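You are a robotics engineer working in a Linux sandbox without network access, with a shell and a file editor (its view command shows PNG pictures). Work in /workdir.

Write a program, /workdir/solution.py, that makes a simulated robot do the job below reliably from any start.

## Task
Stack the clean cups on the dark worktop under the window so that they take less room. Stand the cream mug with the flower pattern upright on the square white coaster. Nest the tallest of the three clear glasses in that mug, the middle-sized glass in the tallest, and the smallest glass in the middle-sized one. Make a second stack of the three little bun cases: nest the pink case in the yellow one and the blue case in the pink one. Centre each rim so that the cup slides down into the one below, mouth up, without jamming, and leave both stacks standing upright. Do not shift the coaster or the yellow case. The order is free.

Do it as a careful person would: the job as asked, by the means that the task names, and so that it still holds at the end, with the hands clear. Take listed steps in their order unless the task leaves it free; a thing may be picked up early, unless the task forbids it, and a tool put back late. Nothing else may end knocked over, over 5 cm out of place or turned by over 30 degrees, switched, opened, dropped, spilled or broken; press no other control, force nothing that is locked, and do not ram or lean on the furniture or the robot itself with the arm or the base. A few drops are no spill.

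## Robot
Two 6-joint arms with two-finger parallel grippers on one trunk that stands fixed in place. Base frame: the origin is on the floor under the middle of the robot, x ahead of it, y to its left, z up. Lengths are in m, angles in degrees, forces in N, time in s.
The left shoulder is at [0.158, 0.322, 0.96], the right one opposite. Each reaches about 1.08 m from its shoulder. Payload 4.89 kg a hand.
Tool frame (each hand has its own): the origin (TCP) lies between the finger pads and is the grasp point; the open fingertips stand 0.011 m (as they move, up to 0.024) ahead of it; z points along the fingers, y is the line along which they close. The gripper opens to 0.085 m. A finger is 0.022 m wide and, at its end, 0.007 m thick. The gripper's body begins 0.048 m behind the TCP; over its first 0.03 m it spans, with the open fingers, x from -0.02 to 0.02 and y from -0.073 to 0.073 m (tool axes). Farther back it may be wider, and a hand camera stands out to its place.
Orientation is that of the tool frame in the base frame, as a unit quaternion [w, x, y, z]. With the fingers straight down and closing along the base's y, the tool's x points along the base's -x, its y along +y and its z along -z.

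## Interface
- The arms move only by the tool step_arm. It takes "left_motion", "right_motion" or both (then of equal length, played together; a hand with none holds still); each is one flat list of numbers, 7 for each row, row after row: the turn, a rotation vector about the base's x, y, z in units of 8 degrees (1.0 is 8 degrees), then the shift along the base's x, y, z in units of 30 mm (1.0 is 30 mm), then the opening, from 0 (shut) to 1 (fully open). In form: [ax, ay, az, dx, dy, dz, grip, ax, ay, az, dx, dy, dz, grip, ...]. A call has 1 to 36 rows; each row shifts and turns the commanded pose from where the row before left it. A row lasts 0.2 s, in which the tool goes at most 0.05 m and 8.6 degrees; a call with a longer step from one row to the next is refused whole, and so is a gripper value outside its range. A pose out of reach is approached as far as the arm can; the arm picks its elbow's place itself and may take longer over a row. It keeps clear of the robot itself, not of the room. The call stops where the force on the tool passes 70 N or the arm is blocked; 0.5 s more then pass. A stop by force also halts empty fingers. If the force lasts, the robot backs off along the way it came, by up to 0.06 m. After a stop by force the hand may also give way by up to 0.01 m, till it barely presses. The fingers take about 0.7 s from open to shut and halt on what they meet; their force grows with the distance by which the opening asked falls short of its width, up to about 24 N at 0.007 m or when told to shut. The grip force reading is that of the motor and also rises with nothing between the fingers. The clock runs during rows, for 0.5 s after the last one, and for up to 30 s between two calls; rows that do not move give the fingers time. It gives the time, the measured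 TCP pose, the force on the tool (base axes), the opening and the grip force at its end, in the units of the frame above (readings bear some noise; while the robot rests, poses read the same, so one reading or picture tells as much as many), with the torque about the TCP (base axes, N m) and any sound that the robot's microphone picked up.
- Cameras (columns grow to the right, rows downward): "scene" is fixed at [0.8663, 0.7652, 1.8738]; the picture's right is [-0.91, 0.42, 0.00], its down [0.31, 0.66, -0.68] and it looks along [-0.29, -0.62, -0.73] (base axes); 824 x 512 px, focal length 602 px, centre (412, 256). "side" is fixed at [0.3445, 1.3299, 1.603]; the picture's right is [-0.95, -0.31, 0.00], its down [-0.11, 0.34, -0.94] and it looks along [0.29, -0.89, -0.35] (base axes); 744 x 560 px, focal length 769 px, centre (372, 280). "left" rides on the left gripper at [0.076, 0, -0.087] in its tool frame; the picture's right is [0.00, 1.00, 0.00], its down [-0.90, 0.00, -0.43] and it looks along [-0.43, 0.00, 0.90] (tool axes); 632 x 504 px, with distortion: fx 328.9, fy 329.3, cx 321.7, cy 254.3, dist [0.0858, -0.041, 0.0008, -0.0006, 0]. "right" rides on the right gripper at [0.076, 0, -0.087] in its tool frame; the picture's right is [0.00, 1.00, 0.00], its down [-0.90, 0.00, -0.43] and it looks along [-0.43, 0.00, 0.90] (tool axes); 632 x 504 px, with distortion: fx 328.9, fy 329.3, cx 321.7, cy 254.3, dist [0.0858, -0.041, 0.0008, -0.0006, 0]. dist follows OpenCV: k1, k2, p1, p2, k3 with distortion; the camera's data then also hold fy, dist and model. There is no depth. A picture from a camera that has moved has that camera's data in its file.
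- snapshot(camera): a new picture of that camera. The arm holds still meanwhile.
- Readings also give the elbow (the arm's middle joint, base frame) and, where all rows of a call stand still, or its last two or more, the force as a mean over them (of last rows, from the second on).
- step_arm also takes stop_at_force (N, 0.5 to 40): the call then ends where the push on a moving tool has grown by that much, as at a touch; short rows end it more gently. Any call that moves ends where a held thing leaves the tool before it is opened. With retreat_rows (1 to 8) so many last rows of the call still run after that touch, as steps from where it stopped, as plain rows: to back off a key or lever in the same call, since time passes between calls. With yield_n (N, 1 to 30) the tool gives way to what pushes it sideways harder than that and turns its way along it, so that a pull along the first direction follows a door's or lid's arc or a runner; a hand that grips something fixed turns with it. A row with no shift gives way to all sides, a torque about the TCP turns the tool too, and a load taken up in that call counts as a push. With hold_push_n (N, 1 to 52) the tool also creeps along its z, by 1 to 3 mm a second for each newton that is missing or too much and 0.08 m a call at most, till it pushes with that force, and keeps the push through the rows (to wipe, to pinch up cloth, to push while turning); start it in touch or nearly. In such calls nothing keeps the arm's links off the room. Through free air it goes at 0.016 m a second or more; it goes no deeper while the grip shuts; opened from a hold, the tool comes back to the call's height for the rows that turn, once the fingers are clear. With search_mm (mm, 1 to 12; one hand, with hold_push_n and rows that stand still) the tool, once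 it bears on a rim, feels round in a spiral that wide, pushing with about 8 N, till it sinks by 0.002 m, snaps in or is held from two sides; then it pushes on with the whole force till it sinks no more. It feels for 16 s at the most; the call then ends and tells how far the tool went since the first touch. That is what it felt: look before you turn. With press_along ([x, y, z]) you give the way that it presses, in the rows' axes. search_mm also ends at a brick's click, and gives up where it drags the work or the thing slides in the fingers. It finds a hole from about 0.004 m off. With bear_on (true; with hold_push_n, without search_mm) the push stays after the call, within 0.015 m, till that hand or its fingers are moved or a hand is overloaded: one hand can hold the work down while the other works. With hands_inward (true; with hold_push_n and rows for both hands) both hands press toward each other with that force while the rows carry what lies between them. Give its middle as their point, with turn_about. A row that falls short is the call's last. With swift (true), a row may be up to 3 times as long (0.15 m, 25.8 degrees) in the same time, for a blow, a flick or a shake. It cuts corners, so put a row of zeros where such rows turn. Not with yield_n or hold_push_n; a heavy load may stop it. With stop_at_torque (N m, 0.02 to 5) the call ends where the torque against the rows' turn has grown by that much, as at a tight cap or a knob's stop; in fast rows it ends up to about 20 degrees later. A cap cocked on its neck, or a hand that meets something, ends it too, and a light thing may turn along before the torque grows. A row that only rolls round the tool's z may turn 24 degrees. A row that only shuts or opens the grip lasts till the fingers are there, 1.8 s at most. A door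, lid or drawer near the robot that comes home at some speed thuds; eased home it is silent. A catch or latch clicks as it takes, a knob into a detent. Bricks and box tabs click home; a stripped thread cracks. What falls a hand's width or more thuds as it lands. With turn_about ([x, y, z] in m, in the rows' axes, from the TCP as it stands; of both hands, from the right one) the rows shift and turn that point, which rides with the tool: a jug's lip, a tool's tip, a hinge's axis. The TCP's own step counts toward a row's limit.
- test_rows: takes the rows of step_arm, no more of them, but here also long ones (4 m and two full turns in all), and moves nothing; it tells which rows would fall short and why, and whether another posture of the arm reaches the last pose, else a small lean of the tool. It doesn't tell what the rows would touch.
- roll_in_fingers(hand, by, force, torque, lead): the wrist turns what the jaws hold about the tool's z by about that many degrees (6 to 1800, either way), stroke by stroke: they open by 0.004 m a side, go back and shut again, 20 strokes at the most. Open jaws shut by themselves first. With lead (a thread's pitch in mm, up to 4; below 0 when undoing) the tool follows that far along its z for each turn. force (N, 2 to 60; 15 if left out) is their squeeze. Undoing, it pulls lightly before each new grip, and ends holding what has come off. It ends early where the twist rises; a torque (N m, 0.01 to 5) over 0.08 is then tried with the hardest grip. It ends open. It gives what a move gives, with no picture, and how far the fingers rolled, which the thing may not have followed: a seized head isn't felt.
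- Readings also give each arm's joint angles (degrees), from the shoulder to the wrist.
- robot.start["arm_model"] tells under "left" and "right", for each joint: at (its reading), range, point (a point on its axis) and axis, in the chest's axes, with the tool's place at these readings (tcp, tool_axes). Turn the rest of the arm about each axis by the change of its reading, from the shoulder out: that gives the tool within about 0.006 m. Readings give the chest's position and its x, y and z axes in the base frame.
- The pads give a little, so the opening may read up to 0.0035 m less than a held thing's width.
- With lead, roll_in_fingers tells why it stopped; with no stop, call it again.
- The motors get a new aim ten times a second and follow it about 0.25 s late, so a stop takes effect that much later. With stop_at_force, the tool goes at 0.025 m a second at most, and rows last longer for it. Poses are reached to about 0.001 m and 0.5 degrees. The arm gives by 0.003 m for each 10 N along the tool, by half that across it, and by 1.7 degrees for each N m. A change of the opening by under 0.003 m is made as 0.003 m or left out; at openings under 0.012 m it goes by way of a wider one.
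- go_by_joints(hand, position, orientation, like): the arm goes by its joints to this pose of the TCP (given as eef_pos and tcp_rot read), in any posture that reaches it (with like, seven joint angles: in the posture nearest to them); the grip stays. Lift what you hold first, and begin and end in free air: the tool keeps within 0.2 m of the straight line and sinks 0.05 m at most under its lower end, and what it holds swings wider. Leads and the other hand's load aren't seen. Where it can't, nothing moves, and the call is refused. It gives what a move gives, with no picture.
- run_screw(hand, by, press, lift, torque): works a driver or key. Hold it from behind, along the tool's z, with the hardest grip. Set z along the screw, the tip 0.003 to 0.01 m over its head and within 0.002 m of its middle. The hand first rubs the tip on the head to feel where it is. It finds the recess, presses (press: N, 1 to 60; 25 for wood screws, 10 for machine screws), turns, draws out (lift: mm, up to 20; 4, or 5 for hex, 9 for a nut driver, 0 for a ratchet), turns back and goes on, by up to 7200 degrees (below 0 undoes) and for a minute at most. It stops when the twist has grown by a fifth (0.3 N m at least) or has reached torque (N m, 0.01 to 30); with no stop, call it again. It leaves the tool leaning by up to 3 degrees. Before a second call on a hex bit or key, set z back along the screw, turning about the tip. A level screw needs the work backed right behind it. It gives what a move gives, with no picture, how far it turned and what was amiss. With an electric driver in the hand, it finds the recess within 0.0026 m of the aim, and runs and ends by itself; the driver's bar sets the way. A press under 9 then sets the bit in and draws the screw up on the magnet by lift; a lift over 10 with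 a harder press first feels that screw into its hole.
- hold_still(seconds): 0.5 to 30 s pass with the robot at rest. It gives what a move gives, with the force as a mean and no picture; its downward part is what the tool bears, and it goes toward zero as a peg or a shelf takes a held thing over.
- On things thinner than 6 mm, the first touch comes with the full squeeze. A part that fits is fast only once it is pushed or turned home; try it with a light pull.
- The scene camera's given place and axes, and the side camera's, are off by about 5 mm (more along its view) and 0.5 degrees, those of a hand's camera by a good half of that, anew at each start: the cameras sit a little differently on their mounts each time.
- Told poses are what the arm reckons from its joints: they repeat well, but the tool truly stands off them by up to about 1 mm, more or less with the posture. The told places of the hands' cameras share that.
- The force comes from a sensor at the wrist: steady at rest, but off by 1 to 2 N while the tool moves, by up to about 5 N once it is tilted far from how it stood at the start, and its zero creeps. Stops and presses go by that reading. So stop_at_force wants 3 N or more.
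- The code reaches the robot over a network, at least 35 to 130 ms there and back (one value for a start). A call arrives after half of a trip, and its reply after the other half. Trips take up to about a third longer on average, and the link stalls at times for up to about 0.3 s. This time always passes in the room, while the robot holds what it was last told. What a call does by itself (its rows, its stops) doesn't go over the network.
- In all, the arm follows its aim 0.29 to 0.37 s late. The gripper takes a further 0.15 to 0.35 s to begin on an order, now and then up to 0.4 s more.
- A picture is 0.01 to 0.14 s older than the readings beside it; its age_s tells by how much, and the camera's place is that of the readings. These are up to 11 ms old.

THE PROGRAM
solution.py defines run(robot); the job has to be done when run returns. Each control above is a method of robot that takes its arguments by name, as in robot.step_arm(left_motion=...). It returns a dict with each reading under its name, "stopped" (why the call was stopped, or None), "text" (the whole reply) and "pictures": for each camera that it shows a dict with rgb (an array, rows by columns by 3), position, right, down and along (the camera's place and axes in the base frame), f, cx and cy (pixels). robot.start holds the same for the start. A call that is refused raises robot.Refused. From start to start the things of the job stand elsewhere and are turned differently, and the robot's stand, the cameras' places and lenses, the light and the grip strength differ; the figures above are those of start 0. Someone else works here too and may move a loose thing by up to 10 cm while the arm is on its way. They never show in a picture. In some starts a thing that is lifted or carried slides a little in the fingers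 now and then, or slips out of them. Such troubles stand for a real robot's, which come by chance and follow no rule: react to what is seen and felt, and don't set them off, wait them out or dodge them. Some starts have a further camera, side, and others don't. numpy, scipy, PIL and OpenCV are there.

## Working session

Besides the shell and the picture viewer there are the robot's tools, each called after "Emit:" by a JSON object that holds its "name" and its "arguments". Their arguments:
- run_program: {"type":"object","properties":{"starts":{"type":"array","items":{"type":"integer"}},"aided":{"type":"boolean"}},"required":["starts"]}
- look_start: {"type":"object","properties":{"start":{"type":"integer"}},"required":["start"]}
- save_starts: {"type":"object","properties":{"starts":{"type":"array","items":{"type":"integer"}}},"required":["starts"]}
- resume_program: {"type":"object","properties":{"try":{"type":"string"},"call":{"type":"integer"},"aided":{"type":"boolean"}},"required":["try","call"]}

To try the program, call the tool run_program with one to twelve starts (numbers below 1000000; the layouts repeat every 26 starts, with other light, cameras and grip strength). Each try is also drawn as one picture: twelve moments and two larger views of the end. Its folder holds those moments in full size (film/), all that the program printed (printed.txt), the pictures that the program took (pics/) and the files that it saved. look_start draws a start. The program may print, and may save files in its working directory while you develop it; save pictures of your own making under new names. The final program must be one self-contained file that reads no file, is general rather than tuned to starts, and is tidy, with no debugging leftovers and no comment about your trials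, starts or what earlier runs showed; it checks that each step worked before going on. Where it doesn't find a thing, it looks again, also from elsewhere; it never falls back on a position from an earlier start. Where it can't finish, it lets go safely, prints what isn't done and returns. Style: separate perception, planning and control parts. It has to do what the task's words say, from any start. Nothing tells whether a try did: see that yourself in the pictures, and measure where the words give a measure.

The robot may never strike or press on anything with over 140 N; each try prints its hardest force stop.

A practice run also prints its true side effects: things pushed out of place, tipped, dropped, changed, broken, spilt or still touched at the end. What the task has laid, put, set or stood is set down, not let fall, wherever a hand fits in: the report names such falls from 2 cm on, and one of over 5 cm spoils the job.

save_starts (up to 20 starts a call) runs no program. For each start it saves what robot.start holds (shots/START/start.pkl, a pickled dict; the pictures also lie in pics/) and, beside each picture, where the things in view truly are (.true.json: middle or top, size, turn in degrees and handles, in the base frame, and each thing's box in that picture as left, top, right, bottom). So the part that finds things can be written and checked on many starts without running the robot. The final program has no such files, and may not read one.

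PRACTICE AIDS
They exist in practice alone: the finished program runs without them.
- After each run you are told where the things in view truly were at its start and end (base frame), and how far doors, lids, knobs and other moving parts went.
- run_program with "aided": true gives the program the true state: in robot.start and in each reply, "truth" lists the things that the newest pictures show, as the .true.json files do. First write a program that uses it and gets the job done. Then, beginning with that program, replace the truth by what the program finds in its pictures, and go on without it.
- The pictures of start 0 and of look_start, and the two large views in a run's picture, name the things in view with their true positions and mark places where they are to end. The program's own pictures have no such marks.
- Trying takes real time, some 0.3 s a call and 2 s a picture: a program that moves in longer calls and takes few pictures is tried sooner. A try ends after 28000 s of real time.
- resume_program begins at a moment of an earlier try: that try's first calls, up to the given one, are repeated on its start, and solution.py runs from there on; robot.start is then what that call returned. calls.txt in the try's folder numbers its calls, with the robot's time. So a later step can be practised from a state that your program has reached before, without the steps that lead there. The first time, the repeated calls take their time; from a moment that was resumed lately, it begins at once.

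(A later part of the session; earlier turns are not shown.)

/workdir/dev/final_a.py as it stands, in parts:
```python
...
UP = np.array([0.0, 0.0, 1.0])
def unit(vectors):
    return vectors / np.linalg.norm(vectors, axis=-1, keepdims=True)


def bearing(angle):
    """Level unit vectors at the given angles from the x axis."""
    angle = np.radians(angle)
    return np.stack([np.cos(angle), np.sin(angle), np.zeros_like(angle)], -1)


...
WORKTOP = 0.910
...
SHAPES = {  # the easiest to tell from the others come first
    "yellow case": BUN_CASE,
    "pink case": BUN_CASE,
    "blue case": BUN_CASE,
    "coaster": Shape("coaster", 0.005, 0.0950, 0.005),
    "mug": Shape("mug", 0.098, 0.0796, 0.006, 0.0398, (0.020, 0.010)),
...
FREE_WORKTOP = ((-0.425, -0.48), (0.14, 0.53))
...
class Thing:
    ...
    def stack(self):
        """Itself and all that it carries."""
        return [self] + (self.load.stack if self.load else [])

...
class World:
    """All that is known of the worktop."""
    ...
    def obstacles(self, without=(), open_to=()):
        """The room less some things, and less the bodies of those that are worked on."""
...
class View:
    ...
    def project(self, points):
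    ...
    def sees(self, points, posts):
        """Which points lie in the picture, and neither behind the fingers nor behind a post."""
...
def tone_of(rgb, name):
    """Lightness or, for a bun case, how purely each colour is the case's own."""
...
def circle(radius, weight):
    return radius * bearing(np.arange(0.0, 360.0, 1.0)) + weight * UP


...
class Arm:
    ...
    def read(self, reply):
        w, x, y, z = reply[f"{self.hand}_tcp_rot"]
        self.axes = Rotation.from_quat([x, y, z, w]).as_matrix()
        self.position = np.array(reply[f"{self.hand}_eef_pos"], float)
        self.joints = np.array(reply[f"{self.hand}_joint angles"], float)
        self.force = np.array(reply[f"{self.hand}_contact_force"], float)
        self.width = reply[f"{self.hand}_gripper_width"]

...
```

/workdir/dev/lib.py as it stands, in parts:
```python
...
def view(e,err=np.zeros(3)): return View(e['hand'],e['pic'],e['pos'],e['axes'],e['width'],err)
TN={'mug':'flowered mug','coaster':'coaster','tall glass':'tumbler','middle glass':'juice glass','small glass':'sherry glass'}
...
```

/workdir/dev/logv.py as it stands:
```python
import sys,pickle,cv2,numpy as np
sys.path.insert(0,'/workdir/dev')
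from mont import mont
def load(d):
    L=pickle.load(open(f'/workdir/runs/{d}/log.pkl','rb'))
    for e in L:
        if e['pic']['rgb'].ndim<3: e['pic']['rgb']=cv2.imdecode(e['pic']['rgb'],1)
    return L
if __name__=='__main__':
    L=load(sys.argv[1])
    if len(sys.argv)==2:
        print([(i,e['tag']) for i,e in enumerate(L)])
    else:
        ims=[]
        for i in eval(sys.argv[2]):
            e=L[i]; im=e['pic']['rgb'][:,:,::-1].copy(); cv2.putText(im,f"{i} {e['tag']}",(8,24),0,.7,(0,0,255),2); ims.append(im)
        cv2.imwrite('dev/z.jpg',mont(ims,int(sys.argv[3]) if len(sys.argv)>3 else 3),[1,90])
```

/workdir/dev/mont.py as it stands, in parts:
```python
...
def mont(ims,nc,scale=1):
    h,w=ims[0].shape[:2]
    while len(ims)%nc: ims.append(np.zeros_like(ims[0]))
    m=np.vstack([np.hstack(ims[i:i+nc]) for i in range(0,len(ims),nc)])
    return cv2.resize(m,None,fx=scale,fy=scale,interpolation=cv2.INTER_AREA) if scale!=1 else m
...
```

Emit:
{"name": "run_program", "arguments": {"starts": [0,2,4,6,8,10,12,14,16,18,20,22], "aided": true}}

```text
start 0: the program ran to its end; ended at 140 s after 57 calls; force stops 0; side effects: none; picture: runs/019_start0/film.png
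truly, at the start (base frame, m): flowered mug middle [0.825, 0.261, 0.959], turned 147.0 degrees; coaster middle [0.889, 0.029, 0.912], turned 11.0 degrees; tumbler middle [0.768, 0.068, 0.96], turned -144.0 degrees; sill mug top [0.841, 0.251, 0.916], turned 147.0 degrees; juice glass middle [0.809, -0.103, 0.95], turned -117.0 degrees; tumbler top [0.768, 0.068, 0.919], turned -144.0 degrees; sherry glass middle [0.793, -0.225, 0.945], turned 53.0 degrees; juice glass top [0.809, -0.103, 0.919], turned -117.0 degrees; bun case middle [0.926, -0.324, 0.926], turned -143.0 degrees; bun case top [0.79, -0.37, 0.914], turned 60.0 degrees; bun case middle [0.916, -0.164, 0.926], turned -143.0 degrees; bun case top [0.926, -0.324, 0.914], turned -143.0 degrees; microwave start button middle [0.774, -0.482, 1.341], slid to -0.0 (shut 0.0, open 0.002)
truly, at the end (base frame, m): flowered mug middle [0.825, 0.261, 0.959], turned 147.0 degrees; coaster middle [0.889, 0.029, 0.912], turned 11.0 degrees; tumbler middle [0.768, 0.068, 0.96], turned -144.0 degrees; sill mug top [0.841, 0.251, 0.916], turned 147.0 degrees; juice glass middle [0.809, -0.103, 0.95], turned -117.0 degrees; tumbler top [0.768, 0.068, 0.919], turned -144.0 degrees; sherry glass middle [0.829, -0.239, 0.945], turned 52.0 degrees; juice glass top [0.809, -0.103, 0.919], turned -117.0 degrees; bun case middle [0.926, -0.324, 0.926], turned -143.0 degrees; bun case top [0.79, -0.37, 0.914], turned 60.0 degrees; bun case middle [0.916, -0.164, 0.926], turned -143.0 degrees; bun case top [0.926, -0.324, 0.914], turned -143.0 degrees; bun case middle [0.79, -0.37, 0.926], turned 60.0 degrees; apple middle [1.052, -0.141, 0.952], turned -141.0 degrees; avocado middle [1.106, -0.188, 0.94], turned 165.0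 degrees; avocado middle [1.078, -0.085, 0.936], turned -151.0 degrees
truly, parts that move: microwave start button slides from 0 (shut) to 2 (open) mm: -0 at the start, -0 to -0 on the way, -0 at the end; washing machine soap drawer slides from 0 (shut) to 200 (open) mm: 0 at the start, 0 to 0 on the way, 0 at the end; washing machine program dial turns from 0 (shut) to 315 (open) degrees: -0 at the start, -0 to -0 on the way, -0 at the end; microwave stop button slides from 0 (shut) to 2 (open) mm: -0 at the start, -0 to -0 on the way, -0 at the end; microwave time dial turns from 0 (shut) to 330 (open) degrees: 0 at the start, 0 to 0 on the way, 0 at the end
  [19/6] pushed small glass toward 340.0
  lies {'name': 'sherry glass', 'centre': [0.829, -0.239, 0.945], 'size': [0.05, 0.049, 0.07], 'yaw': 52.0, 'tilt': 0, 'foot_top_z': [0.91, 0.98]}

start 2: the program ran to its end; ended at 226 s after 105 calls; force stops 0; side effects: none; picture: runs/019_start2/film.png
truly, at the start (base frame, m): flowered mug middle [0.87, 0.235, 0.959], turned 76.0 degrees; coaster middle [0.706, -0.143, 0.912], turned 20.0 degrees; tumbler middle [0.745, 0.09, 0.96], turned 56.0 degrees; juice glass middle [0.723, 0.202, 0.95], turned 105.0 degrees; tumbler top [0.745, 0.09, 0.919], turned 56.0 degrees; sherry glass middle [0.864, -0.158, 0.945], turned 159.0 degrees; juice glass top [0.723, 0.202, 0.919], turned 105.0 degrees; bun case middle [0.924, -0.349, 0.926], turned 147.0 degrees; bun case top [0.76, -0.277, 0.914], turned -155.0 degrees; bun case middle [0.706, -0.012, 0.926], turned -174.0 degrees; bun case top [0.924, -0.349, 0.914], turned 147.0 degrees
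truly, at the end (base frame, m): flowered mug middle [0.87, 0.235, 0.959], turned 76.0 degrees; coaster middle [0.706, -0.143, 0.912], turned 20.0 degrees; tumbler middle [0.79, 0.043, 0.96], turned 64.0 degrees; sill mug top [0.865, 0.217, 0.916], turned 76.0 degrees; juice glass middle [0.788, 0.042, 0.959], turned 107.0 degrees; tumbler top [0.79, 0.043, 0.919], turned 64.0 degrees; sherry glass middle [0.788, 0.042, 0.964], turned -176.0 degrees; juice glass top [0.788, 0.042, 0.928], turned 107.0 degrees; bun case middle [0.924, -0.349, 0.926], turned 147.0 degrees; bun case top [0.76, -0.277, 0.914], turned -155.0 degrees; bun case middle [0.706, -0.012, 0.926], turned -174.0 degrees; bun case top [0.924, -0.349, 0.914], turned 147.0 degrees; washing machine soap drawer middle [0.692, 0.123, 0.772], slid to 0.0 (shut 0.0, open 0.2); avocado middle [1.028, -0.084, 0.936], turned -151.0 degrees; microwave start button middle [0.724, -0.482, 1.341], slid to -0.0 (shut 0.0, open 0.002); apple middle [1.002, -0.141, 0.952], turned -141.0 degrees
truly, parts that move: washing machine soap drawer slides from 0 (shut) to 200 (open) mm: 0 at the start, 0 to 0 on the way, 0 at the end; microwave start button slides from 0 (shut) to 2 (open) mm: -0 at the start, -0 to -0 on the way, -0 at the end; microwave stop button slides from 0 (shut) to 2 (open) mm: -0 at the start, -0 to -0 on the way, -0 at the end; microwave time dial turns from 0 (shut) to 330 (open) degrees: 0 at the start, 0 to 0 on the way, 0 at the end; washing machine start button slides from 0 (shut) to 2 (open) mm: -0 at the start, -0 to -0 on the way, -0 at the end; washing machine program dial turns from 0 (shut) to 315 (open) degrees: -0 at the start, -0 to -0 on the way, -0 at the end
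  [65/23] pushed tall glass toward 310.0
  lies {'name': 'tumbler', 'centre': [0.79, 0.043, 0.96], 'size': [0.068, 0.066, 0.1], 'yaw': 64.0, 'tilt': 0, 'foot_top_z': [0.91, 1.01]}

start 4: the program ran to its end; ended at 225 s after 105 calls; force stops 0; side effects: none; picture: runs/019_start4/film.png
truly, at the start (base frame, m): flowered mug middle [1.006, 0.166, 0.959], turned 80.0 degrees; coaster middle [0.819, 0.076, 0.912], turned -135.0 degrees; tumbler middle [0.864, 0.217, 0.96], turned -154.0 degrees; sill mug top [1.003, 0.148, 0.916], turned 80.0 degrees; juice glass middle [0.875, -0.09, 0.95], turned -113.0 degrees; tumbler top [0.864, 0.217, 0.919], turned -154.0 degrees; sherry glass middle [0.76, -0.249, 0.945], turned 24.0 degrees; juice glass top [0.875, -0.09, 0.919], turned -113.0 degrees; bun case middle [0.944, -0.245, 0.926], turned 120.0 degrees; bun case top [0.84, -0.347, 0.914], turned 158.0 degrees; bun case middle [1.027, -0.36, 0.926], turned -120.0 degrees; bun case top [0.944, -0.245, 0.914], turned 120.0 degrees
truly, at the end (base frame, m): flowered mug middle [1.006, 0.166, 0.959], turned 80.0 degrees; coaster middle [0.819, 0.076, 0.912], turned -135.0 degrees; tumbler middle [0.872, 0.29, 0.96], turned 157.0 degrees; sill mug top [1.003, 0.148, 0.916], turned 80.0 degrees; juice glass middle [0.871, 0.291, 0.959], turned -146.0 degrees; tumbler top [0.872, 0.29, 0.919], turned 157.0 degrees; sherry glass middle [0.871, 0.291, 0.964], turned 8.0 degrees; juice glass top [0.871, 0.291, 0.928], turned -146.0 degrees; bun case middle [0.944, -0.245, 0.926], turned 120.0 degrees; bun case top [0.84, -0.347, 0.914], turned 158.0 degrees; bun case middle [1.027, -0.36, 0.926], turned -120.0 degrees; bun case top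 [0.944, -0.245, 0.914], turned 120.0 degrees; washing machine soap drawer middle [0.792, 0.123, 0.772], slid to 0.0 (shut 0.0, open 0.2); microwave start button middle [0.824, -0.482, 1.341], slid to -0.0 (shut 0.0, open 0.002); microwave stop button middle [0.868, -0.482, 1.341], slid to -0.0 (shut 0.0, open 0.002); bun case middle [0.84, -0.347, 0.926], turned 158.0 degrees
truly, parts that move: washing machine soap drawer slides from 0 (shut) to 200 (open) mm: 0 at the start, 0 to 0 on the way, 0 at the end; washing machine program dial turns from 0 (shut) to 315 (open) degrees: -0 at the start, -0 to -0 on the way, -0 at the end; microwave start button slides from 0 (shut) to 2 (open) mm: -0 at the start, -0 to -0 on the way, -0 at the end; microwave stop button slides from 0 (shut) to 2 (open) mm: -0 at the start, -0 to -0 on the way, -0 at the end; microwave time dial turns from 0 (shut) to 330 (open) degrees: 0 at the start, 0 to 0 on the way, 0 at the end
  [67/24] pushed tall glass toward 110.0
  lies {'name': 'tumbler', 'centre': [0.847, 0.274, 0.96], 'size': [0.068, 0.066, 0.1], 'yaw': -158.0, 'tilt': 0, 'foot_top_z': [0.91, 1.01]}

start 6: the program ran to its end; ended at 206 s after 86 calls; force stops 0; side effects: juice glass tipped; sherry glass tipped; picture: runs/019_start6/film.png
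truly, at the start (base frame, m): flowered mug middle [1.037, 0.325, 0.959], turned -105.0 degrees; coaster middle [0.973, -0.069, 0.912], turned 172.0 degrees; tumbler middle [0.78, 0.181, 0.96], turned 36.0 degrees; sill mug top [1.042, 0.343, 0.916], turned -105.0 degrees; juice glass middle [0.82, 0.08, 0.95], turned 50.0 degrees; tumbler top [0.78, 0.181, 0.919], turned 36.0 degrees; sherry glass middle [0.894, -0.16, 0.945], turned 91.0 degrees; juice glass top [0.82, 0.08, 0.919], turned 50.0 degrees; bun case middle [0.982, -0.211, 0.926], turned -155.0 degrees; bun case top [0.914, -0.375, 0.914], turned -75.0 degrees; bun case middle [1.056, -0.333, 0.926], turned 98.0 degrees; bun case top [0.982, -0.211, 0.914], turned -155.0 degrees
truly, at the end (base frame, m): flowered mug middle [1.037, 0.325, 0.959], turned -105.0 degrees; coaster middle [0.973, -0.069, 0.912], turned 172.0 degrees; tumbler middle [0.78, 0.181, 0.96], turned 36.0 degrees; sill mug top [1.042, 0.343, 0.916], turned -105.0 degrees; juice glass middle [0.884, 0.071, 0.935], turned 82.0 degrees; tumbler top [0.78, 0.181, 0.919], turned 36.0 degrees; sherry glass middle [0.889, 0.07, 0.935], turned 85.0 degrees; juice glass top [0.853, 0.074, 0.933], turned 82.0 degrees; bun case middle [0.982, -0.211, 0.926], turned -155.0 degrees; bun case top [0.914, -0.375, 0.914], turned -75.0 degrees; bun case middle [1.056, -0.333, 0.926], turned 98.0 degrees; bun case top [0.982, -0.211, 0.914], turned -155.0 degrees; washing machine soap drawer middle [0.792, 0.122, 0.772], slid to 0.0 (shut 0.0, open 0.2); avocado middle [1.128, -0.085, 0.936], turned -151.0 degrees; apple middle [1.102, -0.141, 0.952], turned -141.0 degrees; washing machine program dial middle [0.701, -0.058, 0.778], turned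 to -0.0 degrees (shut 0.0, open 315.0)
truly, parts that move: washing machine soap drawer slides from 0 (shut) to 200 (open) mm: 0 at the start, 0 to 0 on the way, 0 at the end; washing machine program dial turns from 0 (shut) to 315 (open) degrees: -0 at the start, -0 to -0 on the way, -0 at the end; microwave start button slides from 0 (shut) to 2 (open) mm: -0 at the start, -0 to -0 on the way, -0 at the end; microwave stop button slides from 0 (shut) to 2 (open) mm: -0 at the start, -0 to -0 on the way, -0 at the end; microwave time dial turns from 0 (shut) to 330 (open) degrees: 0 at the start, 0 to 0 on the way, 0 at the end; washing machine power button slides from 0 (shut) to 2 (open) mm: -0 at the start, -0 to -0 on the way, -0 at the end
  [43] TILT  juice glass [0.884, 0.074, 0.935] 86
  [43] TILT  sherry glass [0.889, 0.073, 0.936] 86
  [45/15] pushed middle glass toward 350.0
  lies {'name': 'juice glass', 'centre': [0.884, 0.071, 0.935], 'size': [0.056, 0.055, 0.08], 'yaw': 82.0, 'tilt': 87, 'foot_top_z': [0.896, 0.974]}

start 8: the program ran to its end; ended at 161 s after 59 calls; force stops 0; side effects: none; picture: runs/019_start8/film.png
truly, at the start (base frame, m): flowered mug middle [0.92, 0.382, 0.959], turned 27.0 degrees; coaster middle [0.932, 0.121, 0.912], turned 102.0 degrees; tumbler middle [0.731, 0.107, 0.96], turned -56.0 degrees; sill mug top [0.903, 0.374, 0.916], turned 27.0 degrees; juice glass middle [0.785, -0.206, 0.95], turned -176.0 degrees; tumbler top [0.731, 0.107, 0.919], turned -56.0 degrees; sherry glass middle [0.847, -0.112, 0.945], turned -96.0 degrees; juice glass top [0.785, -0.206, 0.919], turned -176.0 degrees; bun case middle [0.873, -0.228, 0.926], turned 90.0 degrees; bun case top [0.902, -0.324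, 0.914], turned 81.0 degrees; bun case middle [0.92, -0.14, 0.926], turned -180.0 degrees; bun case top [0.873, -0.228, 0.914], turned 90.0 degrees
truly, at the end (base frame, m): flowered mug middle [0.92, 0.382, 0.959], turned 27.0 degrees; coaster middle [0.932, 0.121, 0.912], turned 102.0 degrees; tumbler middle [0.731, 0.107, 0.96], turned -56.0 degrees; sill mug top [0.903, 0.374, 0.916], turned 27.0 degrees; juice glass middle [0.785, -0.206, 0.95], turned -176.0 degrees; tumbler top [0.731, 0.107, 0.919], turned -56.0 degrees; sherry glass middle [0.85, -0.072, 0.945], turned -111.0 degrees; juice glass top [0.785, -0.206, 0.919], turned -176.0 degrees; bun case middle [0.873, -0.228, 0.926], turned 90.0 degrees; bun case top [0.902, -0.324, 0.914], turned 81.0 degrees; bun case middle [0.92, -0.14, 0.926], turned -180.0 degrees; bun case top [0.873, -0.228, 0.914], turned 90.0 degrees; apple middle [1.052, -0.141, 0.952], turned -141.0 degrees; avocado middle [1.078, -0.084, 0.936], turned -151.0 degrees; apple middle [1.112, -0.117, 0.96], turned -80.0 degrees; bun case middle [0.902, -0.324, 0.926], turned 81.0 degrees
truly, parts that move: washing machine soap drawer slides from 0 (shut) to 200 (open) mm: 0 at the start, 0 to 0 on the way, 0 at the end; washing machine program dial turns from 0 (shut) to 315 (open) degrees: -0 at the start, -0 to -0 on the way, -0 at the end; microwave start button slides from 0 (shut) to 2 (open) mm: -0 at the start, -0 to -0 on the way, -0 at the end; microwave stop button slides from 0 (shut) to 2 (open) mm: -0 at the start, -0 to -0 on the way, -0 at the end; microwave time dial turns from 0 (shut) to 330 (open) degrees: 0 at the start, 0 to 0 on the way, 0 at the end
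  [20/6] pushed small glass toward 100.0
  lies {'name': 'sherry glass', 'centre': [0.85, -0.072, 0.945], 'size': [0.05, 0.049, 0.07], 'yaw': -111.0, 'tilt': 0, 'foot_top_z': [0.91, 0.98]}

start 10: the program ran to its end; ended at 211 s after 103 calls; force stops 0; side effects: none; picture: runs/019_start10/film.png
truly, at the start (base frame, m): flowered mug middle [0.873, 0.201, 0.959], turned -163.0 degrees; coaster middle [0.86, -0.078, 0.912], turned -72.0 degrees; tumbler middle [0.69, 0.095, 0.96], turned 159.0 degrees; sill mug top [0.891, 0.207, 0.916], turned -163.0 degrees; juice glass middle [0.721, -0.003, 0.95], turned -41.0 degrees; tumbler top [0.69, 0.095, 0.919], turned 159.0 degrees; sherry glass middle [0.694, -0.123, 0.945], turned -78.0 degrees; juice glass top [0.721, -0.003, 0.919], turned -41.0 degrees; bun case middle [0.722, -0.342, 0.926], turned 84.0 degrees; bun case top [0.824, -0.383, 0.914], turned 45.0 degrees; bun case middle [0.89, -0.252, 0.926], turned 77.0 degrees; bun case top [0.722, -0.342, 0.914], turned 84.0 degrees
truly, at the end (base frame, m): flowered mug middle [0.873, 0.201, 0.959], turned -163.0 degrees; coaster middle [0.86, -0.078, 0.912], turned -72.0 degrees; tumbler middle [0.728, 0.139, 0.96], turned 161.0 degrees; sill mug top [0.891, 0.207, 0.916], turned -163.0 degrees; juice glass middle [0.729, 0.139, 0.959], turned -33.0 degrees; tumbler top [0.728, 0.139, 0.919], turned 161.0 degrees; sherry glass middle [0.729, 0.139, 0.964], turned -58.0 degrees; juice glass top [0.729, 0.139, 0.928], turned -33.0 degrees; bun case middle [0.722, -0.342, 0.926], turned 84.0 degrees; bun case top [0.824, -0.383, 0.914], turned 45.0 degrees; bun case middle [0.89, -0.252, 0.926], turned 77.0 degrees; bun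 case top [0.722, -0.342, 0.914], turned 84.0 degrees; washing machine soap drawer middle [0.692, 0.123, 0.772], slid to 0.0 (shut 0.0, open 0.2); microwave start button middle [0.724, -0.482, 1.341], slid to -0.0 (shut 0.0, open 0.002); microwave stop button middle [0.768, -0.482, 1.341], slid to -0.0 (shut 0.0, open 0.002); washing machine program dial middle [0.601, -0.058, 0.778], turned to -0.0 degrees (shut 0.0, open 315.0)
truly, parts that move: washing machine soap drawer slides from 0 (shut) to 200 (open) mm: 0 at the start, 0 to 0 on the way, 0 at the end; microwave start button slides from 0 (shut) to 2 (open) mm: -0 at the start, -0 to -0 on the way, -0 at the end; microwave stop button slides from 0 (shut) to 2 (open) mm: -0 at the start, -0 to -0 on the way, -0 at the end; microwave time dial turns from 0 (shut) to 330 (open) degrees: 0 at the start, 0 to 0 on the way, 0 at the end; washing machine program dial turns from 0 (shut) to 315 (open) degrees: -0 at the start, -0 to -0 on the way, -0 at the end
  [63/23] pushed tall glass toward 50.0
  lies {'name': 'tumbler', 'centre': [0.728, 0.139, 0.96], 'size': [0.068, 0.066, 0.1], 'yaw': 161.0, 'tilt': 0, 'foot_top_z': [0.91, 1.01]}

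start 12: the program ran to its end; ended at 211 s after 75 calls; force stops 0; side effects: sherry glass tipped; picture: runs/019_start12/film.png
truly, at the start (base frame, m): flowered mug middle [0.874, 0.321, 0.959], turned 14.0 degrees; coaster middle [0.97, 0.01, 0.912], turned 180.0 degrees; tumbler middle [0.776, -0.007, 0.96], turned -74.0 degrees; sill mug top [0.856, 0.317, 0.916], turned 14.0 degrees; juice glass middle [0.865, -0.038, 0.95], turned 101.0 degrees; tumbler top [0.776, -0.007, 0.919], turned -74.0 degrees; sherry glass middle [0.79, -0.184, 0.945], turned -149.0 degrees; juice glass top [0.865, -0.038, 0.919], turned 101.0 degrees; bun case middle [0.973, -0.24, 0.926], turned -154.0 degrees; bun case top [0.858, -0.34, 0.914], turned 89.0 degrees; bun case middle [0.97, -0.14, 0.926], turned 180.0 degrees; bun case top [0.973, -0.24, 0.914], turned -154.0 degrees
truly, at the end (base frame, m): flowered mug middle [0.874, 0.321, 0.959], turned 14.0 degrees; coaster middle [0.97, 0.01, 0.912], turned 180.0 degrees; tumbler middle [0.776, -0.007, 0.96], turned -74.0 degrees; sill mug top [0.856, 0.317, 0.916], turned 14.0 degrees; juice glass middle [0.865, -0.038, 0.95], turned 101.0 degrees; tumbler top [0.776, -0.007, 0.919], turned -74.0 degrees; sherry glass middle [0.86, -0.188, 0.932], turned -99.0 degrees; juice glass top [0.865, -0.038, 0.919], turned 101.0 degrees; bun case middle [0.973, -0.24, 0.926], turned -154.0 degrees; bun case top [0.858, -0.34, 0.914], turned 89.0 degrees; bun case middle [0.97, -0.14, 0.926], turned 180.0 degrees; bun case top [0.973, -0.24, 0.914], turned -154.0 degrees; bun case middle [0.858, -0.34, 0.926], turned 89.0 degrees; apple middle [1.102, -0.141, 0.952], turned -141.0 degrees; washing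 machine power button middle [0.709, -0.213, 0.762], slid to -0.0 (shut 0.0, open 0.002); avocado middle [1.128, -0.085, 0.936], turned -151.0 degrees
truly, parts that move: washing machine soap drawer slides from 0 (shut) to 200 (open) mm: 0 at the start, 0 to 0 on the way, 0 at the end; washing machine program dial turns from 0 (shut) to 315 (open) degrees: -0 at the start, -0 to -0 on the way, -0 at the end; microwave start button slides from 0 (shut) to 2 (open) mm: -0 at the start, -0 to -0 on the way, -0 at the end; microwave stop button slides from 0 (shut) to 2 (open) mm: -0 at the start, -0 to -0 on the way, -0 at the end; washing machine start button slides from 0 (shut) to 2 (open) mm: -0 at the start, -0 to -0 on the way, -0 at the end; washing machine power button slides from 0 (shut) to 2 (open) mm: -0 at the start, -0 to -0 on the way, -0 at the end
  [35] TILT  sherry glass [0.86, -0.188, 0.932] 86
  [37/12] pushed small glass toward 350.0
  lies {'name': 'sherry glass', 'centre': [0.86, -0.188, 0.932], 'size': [0.05, 0.049, 0.07], 'yaw': -99.0, 'tilt': 86, 'foot_top_z': [0.896, 0.969]}

start 14: the program ran to its end; ended at 257 s after 102 calls; force stops 0; side effects: none; picture: runs/019_start14/film.png
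truly, at the start (base frame, m): flowered mug middle [0.842, 0.296, 0.959], turned -107.0 degrees; coaster middle [0.736, 0.017, 0.912], turned -162.0 degrees; tumbler middle [0.773, 0.151, 0.96], turned 81.0 degrees; sill mug top [0.848, 0.314, 0.916], turned -107.0 degrees; juice glass middle [0.667, -0.088, 0.95], turned -76.0 degrees; tumbler top [0.773, 0.151, 0.919], turned 81.0 degrees; sherry glass middle [0.791, -0.198, 0.945], turned -8.0 degrees; juice glass top [0.667, -0.088, 0.919], turned -76.0 degrees; bun case middle [0.857, -0.29, 0.926], turned 23.0 degrees; bun case top [0.721, -0.333, 0.914], turned 164.0 degrees; bun case middle [0.886, -0.173, 0.926], turned 166.0 degrees; bun case top [0.857, -0.29, 0.914], turned 23.0 degrees
truly, at the end (base frame, m): flowered mug middle [0.842, 0.296, 0.959], turned -107.0 degrees; coaster middle [0.736, 0.017, 0.912], turned -162.0 degrees; tumbler middle [0.773, 0.151, 0.96], turned 81.0 degrees; sill mug top [0.848, 0.314, 0.916], turned -107.0 degrees; juice glass middle [0.714, -0.087, 0.95], turned -74.0 degrees; tumbler top [0.773, 0.151, 0.919], turned 81.0 degrees; sherry glass middle [0.714, -0.087, 0.955], turned 3.0 degrees; juice glass top [0.714, -0.087, 0.919], turned -74.0 degrees; bun case middle [0.857, -0.29, 0.926], turned 23.0 degrees; bun case top [0.721, -0.333, 0.914], turned 164.0 degrees; bun case middle [0.886, -0.173, 0.926], turned 166.0 degrees; bun case top [0.857, -0.29, 0.914], turned 23.0 degrees; bun case middle [0.721, -0.333, 0.926], turned 164.0 degrees; washing machine program dial middle [0.601, -0.108, 0.778], turned to -0.0 degrees (shut 0.0, open 315.0); washing machine soap drawer middle [0.692, 0.073, 0.772], slid to 0.0 (shut 0.0, open 0.2); apple middle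 [1.002, -0.191, 0.952], turned -141.0 degrees
truly, parts that move: washing machine soap drawer slides from 0 (shut) to 200 (open) mm: 0 at the start, 0 to 0 on the way, 0 at the end; microwave start button slides from 0 (shut) to 2 (open) mm: -0 at the start, -0 to -0 on the way, -0 at the end; microwave stop button slides from 0 (shut) to 2 (open) mm: -0 at the start, -0 to -0 on the way, -0 at the end; microwave time dial turns from 0 (shut) to 330 (open) degrees: 0 at the start, 0 to 0 on the way, 0 at the end; washing machine program dial turns from 0 (shut) to 315 (open) degrees: -0 at the start, -0 to -0 on the way, -0 at the end
  weak 6 ['mug 0.29']
  [63/21] pushed middle glass toward 0.0
  lies {'name': 'juice glass', 'centre': [0.714, -0.087, 0.95], 'size': [0.056, 0.055, 0.08], 'yaw': -74.0, 'tilt': 0, 'foot_top_z': [0.91, 0.99]}

start 16: the program ran to its end; ended at 203 s after 89 calls; force stops 0; side effects: none; picture: runs/019_start16/film.png
truly, at the start (base frame, m): flowered mug middle [0.828, 0.158, 0.959], turned 151.0 degrees; coaster middle [0.892, -0.055, 0.912], turned -10.0 degrees; tumbler middle [0.99, 0.127, 0.96], turned -27.0 degrees; sill mug top [0.844, 0.149, 0.916], turned 151.0 degrees; juice glass middle [0.794, -0.102, 0.95], turned 87.0 degrees; tumbler top [0.99, 0.127, 0.919], turned -27.0 degrees; sherry glass middle [0.885, -0.221, 0.945], turned 9.0 degrees; juice glass top [0.794, -0.102, 0.919], turned 87.0 degrees; bun case middle [1.011, -0.399, 0.926], turned 156.0 degrees; bun case top [0.809, -0.315, 0.914], turned 127.0 degrees; bun case middle [1.014, 0.005, 0.926], turned -98.0 degrees; bun case top [1.011, -0.399, 0.914], turned 156.0 degrees
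truly, at the end (base frame, m): flowered mug middle [0.828, 0.158, 0.959], turned 151.0 degrees; coaster middle [0.892, -0.055, 0.912], turned -10.0 degrees; tumbler middle [0.99, 0.127, 0.96], turned -27.0 degrees; sill mug top [0.844, 0.149, 0.916], turned 151.0 degrees; juice glass middle [0.831, -0.131, 0.95], turned 89.0 degrees; tumbler top [0.99, 0.127, 0.919], turned -27.0 degrees; sherry glass middle [0.831, -0.131, 0.955], turned 38.0 degrees; juice glass top [0.831, -0.131, 0.919], turned 89.0 degrees; bun case middle [1.011, -0.399, 0.926], turned 156.0 degrees; bun case top [0.809, -0.315, 0.914], turned 127.0 degrees; bun case middle [1.014, 0.005, 0.926], turned -98.0 degrees; bun case top [1.011, -0.399, 0.914], turned 156.0 degrees; bun case middle [0.809, -0.315, 0.926], turned 127.0 degrees; washing machine program dial middle [0.701, -0.108, 0.778], turned to -0.0 degrees (shut 0.0, open 315.0); apple middle [1.102, -0.191, 0.952], turned -141.0 degrees; avocado middle [1.128, -0.135, 0.936], turned -151.0 degrees
truly, parts that move: washing machine soap drawer slides from 0 (shut) to 200 (open) mm: 0 at the start, 0 to 0 on the way, 0 at the end; washing machine program dial turns from 0 (shut) to 315 (open) degrees: -0 at the start, -0 to -0 on the way, -0 at the end; microwave start button slides from 0 (shut) to 2 (open) mm: -0 at the start, -0 to -0 on the way, -0 at the end; microwave stop button slides from 0 (shut) to 2 (open) mm: -0 at the start, -0 to -0 on the way, -0 at the end; washing machine power button slides from 0 (shut) to 2 (open) mm: -0 at the start, -0 to -0 on the way, -0 at the end; washing machine start button slides from 0 (shut) to 2 (open) mm: -0 at the start, -0 to -0 on the way, -0 at the end
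  jam 0.0496
  [50/15] pushed middle glass toward 320.0
  lies {'name': 'juice glass', 'centre': [0.831, -0.131, 0.95], 'size': [0.056, 0.055, 0.08], 'yaw': 89.0, 'tilt': 0, 'foot_top_z': [0.91, 0.99]}

start 18: the program ran to its end; ended at 220 s after 106 calls; force stops 0; side effects: none; picture: runs/019_start18/film.png
truly, at the start (base frame, m): flowered mug middle [1.041, 0.108, 0.959], turned 7.0 degrees; coaster middle [0.893, -0.012, 0.912], turned -68.0 degrees; tumbler middle [0.734, 0.064, 0.96], turned -43.0 degrees; sill mug top [1.022, 0.106, 0.916], turned 7.0 degrees; juice glass middle [0.741, -0.045, 0.95], turned 100.0 degrees; tumbler top [0.734, 0.064, 0.919], turned -43.0 degrees; sherry glass middle [0.865, -0.215, 0.945], turned -82.0 degrees; juice glass top [0.741, -0.045, 0.919], turned 100.0 degrees; bun case middle [0.921, -0.343, 0.926], turned -161.0 degrees; bun case top [0.787, -0.364, 0.914], turned 5.0 degrees; bun case middle [0.92, -0.14, 0.926], turned 180.0 degrees; bun case top [0.921, -0.343, 0.914], turned -161.0 degrees; microwave start button middle [0.774, -0.482, 1.341], slid to -0.0 (shut 0.0, open 0.002); microwave stop button middle [0.818, -0.482, 1.341], slid to -0.0 (shut 0.0, open 0.002); bun case middle [0.787, -0.364, 0.926], turned 5.0 degrees
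truly, at the end (base frame, m): flowered mug middle [1.041, 0.108, 0.959], turned 7.0 degrees; coaster middle [0.893, -0.012, 0.912], turned -68.0 degrees; tumbler middle [0.734, 0.064, 0.96], turned -43.0 degrees; sill mug top [1.022, 0.106, 0.916], turned 7.0 degrees; juice glass middle [0.766, -0.079, 0.95], turned 95.0 degrees; tumbler top [0.734, 0.064, 0.919], turned -43.0 degrees; sherry glass middle [0.766, -0.079, 0.955], turned -60.0 degrees; juice glass top [0.766, -0.079, 0.919], turned 95.0 degrees; bun case middle [0.921, -0.343, 0.926], turned -161.0 degrees; bun case top [0.787, -0.364, 0.914], turned 5.0 degrees; bun case middle [0.92, -0.14, 0.926], turned 180.0 degrees; bun case top [0.921, -0.343, 0.914], turned -161.0 degrees; washing machine program dial middle [0.651, -0.058, 0.778], turned to -0.0 degrees (shut 0.0, open 315.0); apple middle [1.052, -0.141, 0.952], turned -141.0 degrees; bun case middle [0.787, -0.364, 0.926], turned 5.0 degrees; washing machine power button middle [0.659, -0.213, 0.762], slid to -0.0 (shut 0.0, open 0.002)
truly, parts that move: microwave start button slides from 0 (shut) to 2 (open) mm: -0 at the start, -0 to -0 on the way, -0 at the end; microwave stop button slides from 0 (shut) to 2 (open) mm: -0 at the start, -0 to -0 on the way, -0 at the end; washing machine soap drawer slides from 0 (shut) to 200 (open) mm: 0 at the start, 0 to 0 on the way, 0 at the end; washing machine start button slides from 0 (shut) to 2 (open) mm: -0 at the start, -0 to -0 on the way, -0 at the end; washing machine program dial turns from 0 (shut) to 315 (open) degrees: -0 at the start, -0 to -0 on the way, -0 at the end; washing machine power button slides from 0 (shut) to 2 (open) mm: -0 at the start, -0 to -0 on the way, -0 at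 the end
  slide lift:small glass [ -0.  -0. -11.]
  [25/11] lift:small glass Trying again: the small glass has slid in the fingers.
  jam 0.0488
  [67/22] pushed middle glass toward 310.0
  lies {'name': 'juice glass', 'centre': [0.766, -0.079, 0.95], 'size': [0.056, 0.055, 0.08], 'yaw': 95.0, 'tilt': 0, 'foot_top_z': [0.91, 0.99]}

start 20: the program ran to its end; ended at 372 s after 157 calls; force stops 0; side effects: juice glass tipped; sherry glass tipped; picture: runs/019_start20/film.png
truly, at the start (base frame, m): flowered mug middle [0.886, 0.187, 0.959], turned -138.0 degrees; coaster middle [1.052, 0.108, 0.912], turned -87.0 degrees; tumbler middle [0.858, -0.022, 0.96], turned -2.0 degrees; sill mug top [0.9, 0.2, 0.916], turned -138.0 degrees; juice glass middle [0.958, -0.032, 0.95], turned -15.0 degrees; tumbler top [0.858, -0.022, 0.919], turned -2.0 degrees; sherry glass middle [0.884, -0.208, 0.945], turned -134.0 degrees; juice glass top [0.958, -0.032, 0.919], turned -15.0 degrees; bun case middle [1.007, -0.406, 0.926], turned 53.0 degrees; bun case top [0.83, -0.322, 0.914], turned 57.0 degrees; bun case middle [0.795, -0.191, 0.926], turned -104.0 degrees; bun case top [1.007, -0.406, 0.914], turned 53.0 degrees
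truly, at the end (base frame, m): flowered mug middle [0.886, 0.187, 0.959], turned -138.0 degrees; coaster middle [1.052, 0.108, 0.912], turned -87.0 degrees; tumbler middle [0.867, -0.088, 0.96], turned -1.0 degrees; sill mug top [0.9, 0.2, 0.916], turned -138.0 degrees; juice glass middle [0.936, -0.108, 0.935], turned -50.0 degrees; tumbler top [0.867, -0.088, 0.919], turned -1.0 degrees; sherry glass middle [0.934, -0.112, 0.935], turned 147.0 degrees; juice glass top [0.953, -0.082, 0.933], turned -50.0 degrees; bun case middle [1.007, -0.406, 0.926], turned 53.0 degrees; bun case top [0.83, -0.322, 0.914], turned 57.0 degrees; bun case middle [0.795, -0.191, 0.926], turned -104.0 degrees; bun case top [1.007, -0.406, 0.914], turned 53.0 degrees; bun case middle [0.83, -0.322, 0.926], turned 57.0 degrees; apple middle [1.102, -0.191, 0.952], turned -141.0 degrees; avocado middle [1.128, -0.135, 0.936], turned -151.0 degrees; washing machine program dial middle [0.701, -0.108, 0.778], turned to -0.0 degrees (shut 0.0, open 315.0)
truly, parts that move: washing machine soap drawer slides from 0 (shut) to 200 (open) mm: 0 at the start, 0 to 0 on the way, 0 at the end; washing machine program dial turns from 0 (shut) to 315 (open) degrees: -0 at the start, -0 to -0 on the way, -0 at the end; microwave start button slides from 0 (shut) to 2 (open) mm: -0 at the start, -0 to -0 on the way, -0 at the end; microwave stop button slides from 0 (shut) to 2 (open) mm: -0 at the start, -0 to -0 on the way, -0 at the end; microwave time dial turns from 0 (shut) to 330 (open) degrees: 0 at the start, 0 to 0 on the way, 0 at the end
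  jam 0.0488
  [75] TILT carry:middle glass juice glass [0.899, -0.079, 0.935] 87
  [75] TILT carry:middle glass sherry glass [0.895, -0.083, 0.935] 87
  [75/26] carry:middle glass Trying again: stopped in row 7 (left hand): the held thing left the tool.
  weak 6 ['middle glass 0.27']
  weak 12 ['middle glass 0.17']
  [119/42] pushed tall glass toward 280.0
  lies {'name': 'tumbler', 'centre': [0.867, -0.088, 0.96], 'size': [0.068, 0.066, 0.1], 'yaw': -1.0, 'tilt': 0, 'foot_top_z': [0.91, 1.01]}

start 22: the program ran to its end; ended at 206 s after 103 calls; force stops 0; side effects: none; picture: runs/019_start22/film.png
truly, at the start (base frame, m): flowered mug middle [1.048, 0.241, 0.959], turned 9.0 degrees; coaster middle [0.824, 0.14, 0.912], turned -76.0 degrees; tumbler middle [0.765, 0.257, 0.96], turned -5.0 degrees; sill mug top [1.03, 0.238, 0.916], turned 9.0 degrees; juice glass middle [0.821, 0.002, 0.95], turned 160.0 degrees; tumbler top [0.765, 0.257, 0.919], turned -5.0 degrees; sherry glass middle [0.721, -0.205, 0.945], turned 62.0 degrees; juice glass top [0.821, 0.002, 0.919], turned 160.0 degrees; bun case middle [0.938, -0.298, 0.926], turned -87.0 degrees; bun case top [0.822, -0.367, 0.914], turned -145.0 degrees; bun case middle [0.736, -0.113, 0.926], turned 113.0 degrees; bun case top [0.938, -0.298, 0.914], turned -87.0 degrees
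truly, at the end (base frame, m): flowered mug middle [1.048, 0.241, 0.959], turned 9.0 degrees; coaster middle [0.824, 0.14, 0.912], turned -76.0 degrees; tumbler middle [0.821, 0.242, 0.96], turned -13.0 degrees; sill mug top [1.03, 0.238, 0.916], turned 9.0 degrees; juice glass middle [0.821, 0.241, 0.959], turned 166.0 degrees; tumbler top [0.821, 0.242, 0.919], turned -13.0 degrees; sherry glass middle [0.821, 0.241, 0.964], turned 89.0 degrees; juice glass top [0.821, 0.241, 0.928], turned 166.0 degrees; bun case middle [0.938, -0.298, 0.926], turned -87.0 degrees; bun case top [0.822, -0.367, 0.914], turned -145.0 degrees; bun case middle [0.736, -0.113, 0.926], turned 113.0 degrees; bun case top [0.938, -0.298, 0.914], turned -87.0 degrees; washing machine soap drawer middle [0.742, 0.123, 0.772], slid to 0.0 (shut 0.0, open 0.2); microwave start button middle [0.774, -0.482, 1.341], slid to -0.0 (shut 0.0, open 0.002); microwave stop button middle [0.818, -0.482, 1.341], slid to -0.0 (shut 0.0, open 0.002); microwave time dial middle [0.796, -0.473, 1.437], turned to 0.0 degrees (shut 0.0, open 330.0)
truly, parts that move: washing machine soap drawer slides from 0 (shut) to 200 (open) mm: 0 at the start, 0 to 0 on the way, 0 at the end; washing machine program dial turns from 0 (shut) to 315 (open) degrees: -0 at the start, -0 to -0 on the way, -0 at the end; microwave start button slides from 0 (shut) to 2 (open) mm: -0 at the start, -0 to -0 on the way, -0 at the end; microwave stop button slides from 0 (shut) to 2 (open) mm: -0 at the start, -0 to -0 on the way, -0 at the end; microwave time dial turns from 0 (shut) to 330 (open) degrees: 0 at the start, 0 to 0 on the way, 0 at the end; washing machine power button slides from 0 (shut) to 2 (open) mm: -0 at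 the start, -0 to -0 on the way, -0 at the end
  [66/24] pushed tall glass toward 350.0
  lies {'name': 'tumbler', 'centre': [0.821, 0.242, 0.96], 'size': [0.068, 0.066, 0.1], 'yaw': -13.0, 'tilt': 0, 'foot_top_z': [0.91, 1.01]}
```

```bash
cd /workdir; cp dev/final_a.py solution.py; cat > dev/fall_see.py <<'EOF'
TAPER=4.0
FAINTF=0.012
def lying_axis(shape, poses):
    """The middles and axes (from foot to mouth) of a glass on its side, for poses (x, y, yaw)."""
    taper = np.radians(TAPER)
    axes = np.cos(taper) * bearing(poses[..., 2]) + np.sin(taper) * UP
    height = WORKTOP + (shape.width - shape.height * np.tan(taper)) / 2
    return poses * [1, 1, 0] + height * UP, axes
def lying_lines(shape, poses, eye, n=13):
    middles, axes = (part[:, None].astype(np.float32) for part in lying_axis(shape, poses))
    aside = unit(np.cross(axes, middles - eye))
    facing = np.cross(axes, aside)
    along = np.linspace(-0.5, 0.5, n)[:, None] * shape.height
    radii = shape.width / 2 + (along - along[-1]) * np.tan(np.radians(TAPER)) - 0.0008
    x, y, _ = bearing(np.linspace(0, 360, n)).T[..., None]
    sides = [middles + along * axes + sign * radii * aside for sign in (-1, 1)]
    ends = [middles + along[end] * axes + radii[end] * (x * aside + y * facing) for end in (0, -1)]
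    return np.stack(sides + ends, 1)
def grain_of(view, blur):
    tone = cv2.GaussianBlur(tone_of(view.rgb, None), (0, 0), 0.8)
    down, right = np.gradient(tone)
    grain = np.dstack([right * right - down * down, 2 * right * down])
    return cv2.GaussianBlur(grain * (view.open_to_room / (right ** 2 + down ** 2 + FAINTF ** 2))[..., None], (0, 0), blur)
def lying_match(view, grain, shape, poses, n=13, parts=False):
    px = view.project(lying_lines(shape, poses, view.position, n))
    x, y = np.moveaxis(unit(np.diff(px, axis=2) + 1e-6), -1, 0)
    mid = ((px[:, :, 1:] + px[:, :, :-1]) / 2).reshape(len(poses), -1, 2)
    g = cv2.remap(grain, mid, None, cv2.INTER_LINEAR).reshape(*x.shape, 2)
    seen = cv2.remap(view.open_to_room, mid, None, cv2.INTER_NEAREST).mean(-1)
    v=-(g[..., 0] * (x * x - y * y) + g[..., 1] * 2 * x * y)
    return (v.mean(-1) if parts else v.mean((1, 2))), seen
def world_of(e):
    SUP={'small glass':'middle glass','middle glass':'tall glass','tall glass':'mug','pink case':'yellow case','blue case':'pink case','mug':'coaster'}
    W=World(); W.bowl=e['bowl']
    for n,(xy,l,y) in e['belief'].items(): W[n].xy=xy; W[n].yaw=y
    for c,sp in SUP.items():
        if abs(e['belief'][c][1]-SHAPES[c].height-WORKTOP)>.002: W[c].support=W[sp]; W[sp].load=W[c]
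    return W
def true_pose(es,name):
    for e in es[::-1]:
        o=[o for o in e['truth'] if o['name']==TN[name] and 'centre' in o]
        t=[o for o in e['truth'] if o['name']==TN[name] and 'top' in o]
        if o: 
            o=o[0]
            return np.array(o['centre'][:2]),o
def draw(e,v,shape,pose,size=110):
    im=e['pic']['rgb'][:,:,::-1].copy(); px=v.project(lying_lines(shape,np.array([pose]),v.position,25))[0]
    c=px.reshape(-1,2).mean(0); M=np.array([[1.5,0,size*1.5-1.5*c[0]],[0,1.5,size*1.5-1.5*c[1]]])
    im=cv2.warpAffine(im,M,(size*3,size*3))
    for l in px:
        for p in l: cv2.circle(im,tuple(int(q) for q in M@[*p,1]),1,(0,0,255),-1)
    return im
EOF
cat > dev/t12.py <<'EOF'
exec(open('dev/lib.py').read()); exec(open('dev/fall_see.py').read())
ims=[]
for d,name in (('019_start6','middle glass'),('019_start12','small glass'),('019_start20','middle glass')):
    L=load(d); es=[e for e in L if e['tag'].startswith('fallen')]; ab=[e for e in L if e['tag'].startswith('above')]
    if d=='019_start20': es=[e for e in L[26:42] if e['tag'].startswith('survey')]; ab=[e for e in L[26:42] if not e['tag'].startswith('survey')]
    W=world_of(es[0]); shape=SHAPES[name]; xy,o=true_pose(es,name); print(d,o['centre'],len(es),len(ab))
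    low,high=np.array(FREE_WORKTOP)+W.bowl
    spots=np.mgrid[low[0]:high[0]:.006,low[1]:high[1]:.006].reshape(2,-1).T
    posts=W.obstacles(without=W[name].stack).posts
    spots=spots[(np.linalg.norm(spots[:,None]-posts[:,:2],axis=-1)-posts[:,2]).min(1)>.015]
    t=time.time(); yaws=np.arange(0,360,12.); S=np.zeros((len(es),len(spots),len(yaws))); C=S.copy()
    for i,e in enumerate(es):
        v=view(e,e['err']); g=grain_of(v,2.0)
        ok=v.sees(np.column_stack([spots,np.full(len(spots),WORKTOP+.025)]),posts)
        for k,y in enumerate(yaws):
            S[i,ok,k],C[i,ok,k]=lying_match(v,g,shape,np.column_stack([spots[ok],np.full(ok.sum(),y)]),9)
    print(' t',time.time()-t,len(spots))
    for n in (6,12):
        sc=S[:n].sum(0)/(C[:n].sum(0)+1.0); b=sc.max(1); near=np.linalg.norm(spots-xy,axis=1)<.015; far=np.linalg.norm(spots-xy,axis=1)>.05
        i=np.argmax(b*near); j=np.argmax(b*far); print('  ',n,'near',b[i].round(3),spots[i],yaws[sc[i].argmax()],'views',C[:n,i,0].sum().round(1),'far',b[j].round(3),spots[j])
    pose=np.array([*spots[i],yaws[sc[i].argmax()]])
    for e in ab[:3]:
        v=view(e,e['err']); g=grain_of(v,1.0)
        P=pose+np.mgrid[-.008:.0081:.001,-.008:.0081:.001,-12:12.1:2].reshape(3,-1).T; P=np.vstack([P,P+[0,0,180]])
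        s,c=lying_match(v,g,shape,P,17); k=s.argmax(); h=len(P)//2
        print('   close',P[k],s[:h].max().round(2),s[h:].max().round(2),c[k].round(2),lying_match(v,g,shape,P[k:k+1],17,True)[0].round(2)); ims.append(draw(e,v,shape,P[k]))
cv2.imwrite('dev/z.jpg',mont(ims,3),[1,90])
EOF
python dev/t12.py
```

```text
019_start6 [0.884, 0.071, 0.935] 12 3
 t 8.306246519088745 10904
   6 near 0.284 [0.8861 0.0718] 348.0 views 5.3 far 0.179 [0.9701 0.2698]
   12 near 0.298 [0.8861 0.0718] 348.0 views 9.9 far 0.218 [ 1.1741 -0.2582]
   close [  0.8861   0.0718 354.    ] 0.5 0.35 1.0 [[0.44 0.66 0.58 0.32]]
   close [  0.8851   0.0708 352.    ] 0.45 0.37 1.0 [[0.48 0.67 0.5  0.15]]
   close [  0.8851   0.0708 352.    ] 0.46 0.42 1.0 [[0.45 0.68 0.52 0.18]]
019_start12 [0.86, -0.188, 0.932] 12 3
 t 6.799931049346924 10719
   6 near 0.186 [ 0.8627 -0.1874] 0.0 views 3.8 far 0.203 [0.8867 0.3886]
   12 near 0.23 [ 0.8627 -0.1874] 0.0 views 7.8 far 0.241 [0.8807 0.3886]
   close [ 0.8607 -0.1874 -2.    ] 0.39 0.34 1.0 [[0.3  0.68 0.25 0.32]]
   close [ 0.8617 -0.1884 -2.    ] 0.36 0.36 1.0 [[0.49 0.6  0.09 0.26]]
   close [ 0.8607 -0.1874 -2.    ] 0.41 0.35 1.0 [[0.56 0.66 0.14 0.29]]
019_start20 [0.898, -0.078, 0.935] 12 4
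 t 6.895217657089233 10874
   6 near 0.183 [ 0.899  -0.0756] 228.0 views 2.8 far 0.177 [ 1.157  -0.0096]
   12 near 0.224 [ 0.899  -0.0756] 228.0 views 5.8 far 0.203 [ 1.157  -0.0216]
   close [  0.906   -0.0836 226.    ] 0.13 0.07 0.41 [[-0.02 -0.01  0.53  0.01]]
   close [  0.897   -0.0806 226.    ] 0.23 0.11 0.45 [[0.23 0.08 0.57 0.03]]
   close [  0.899   -0.0826 226.    ] 0.39 0.32 1.0 [[0.38 0.53 0.37 0.26]]
```

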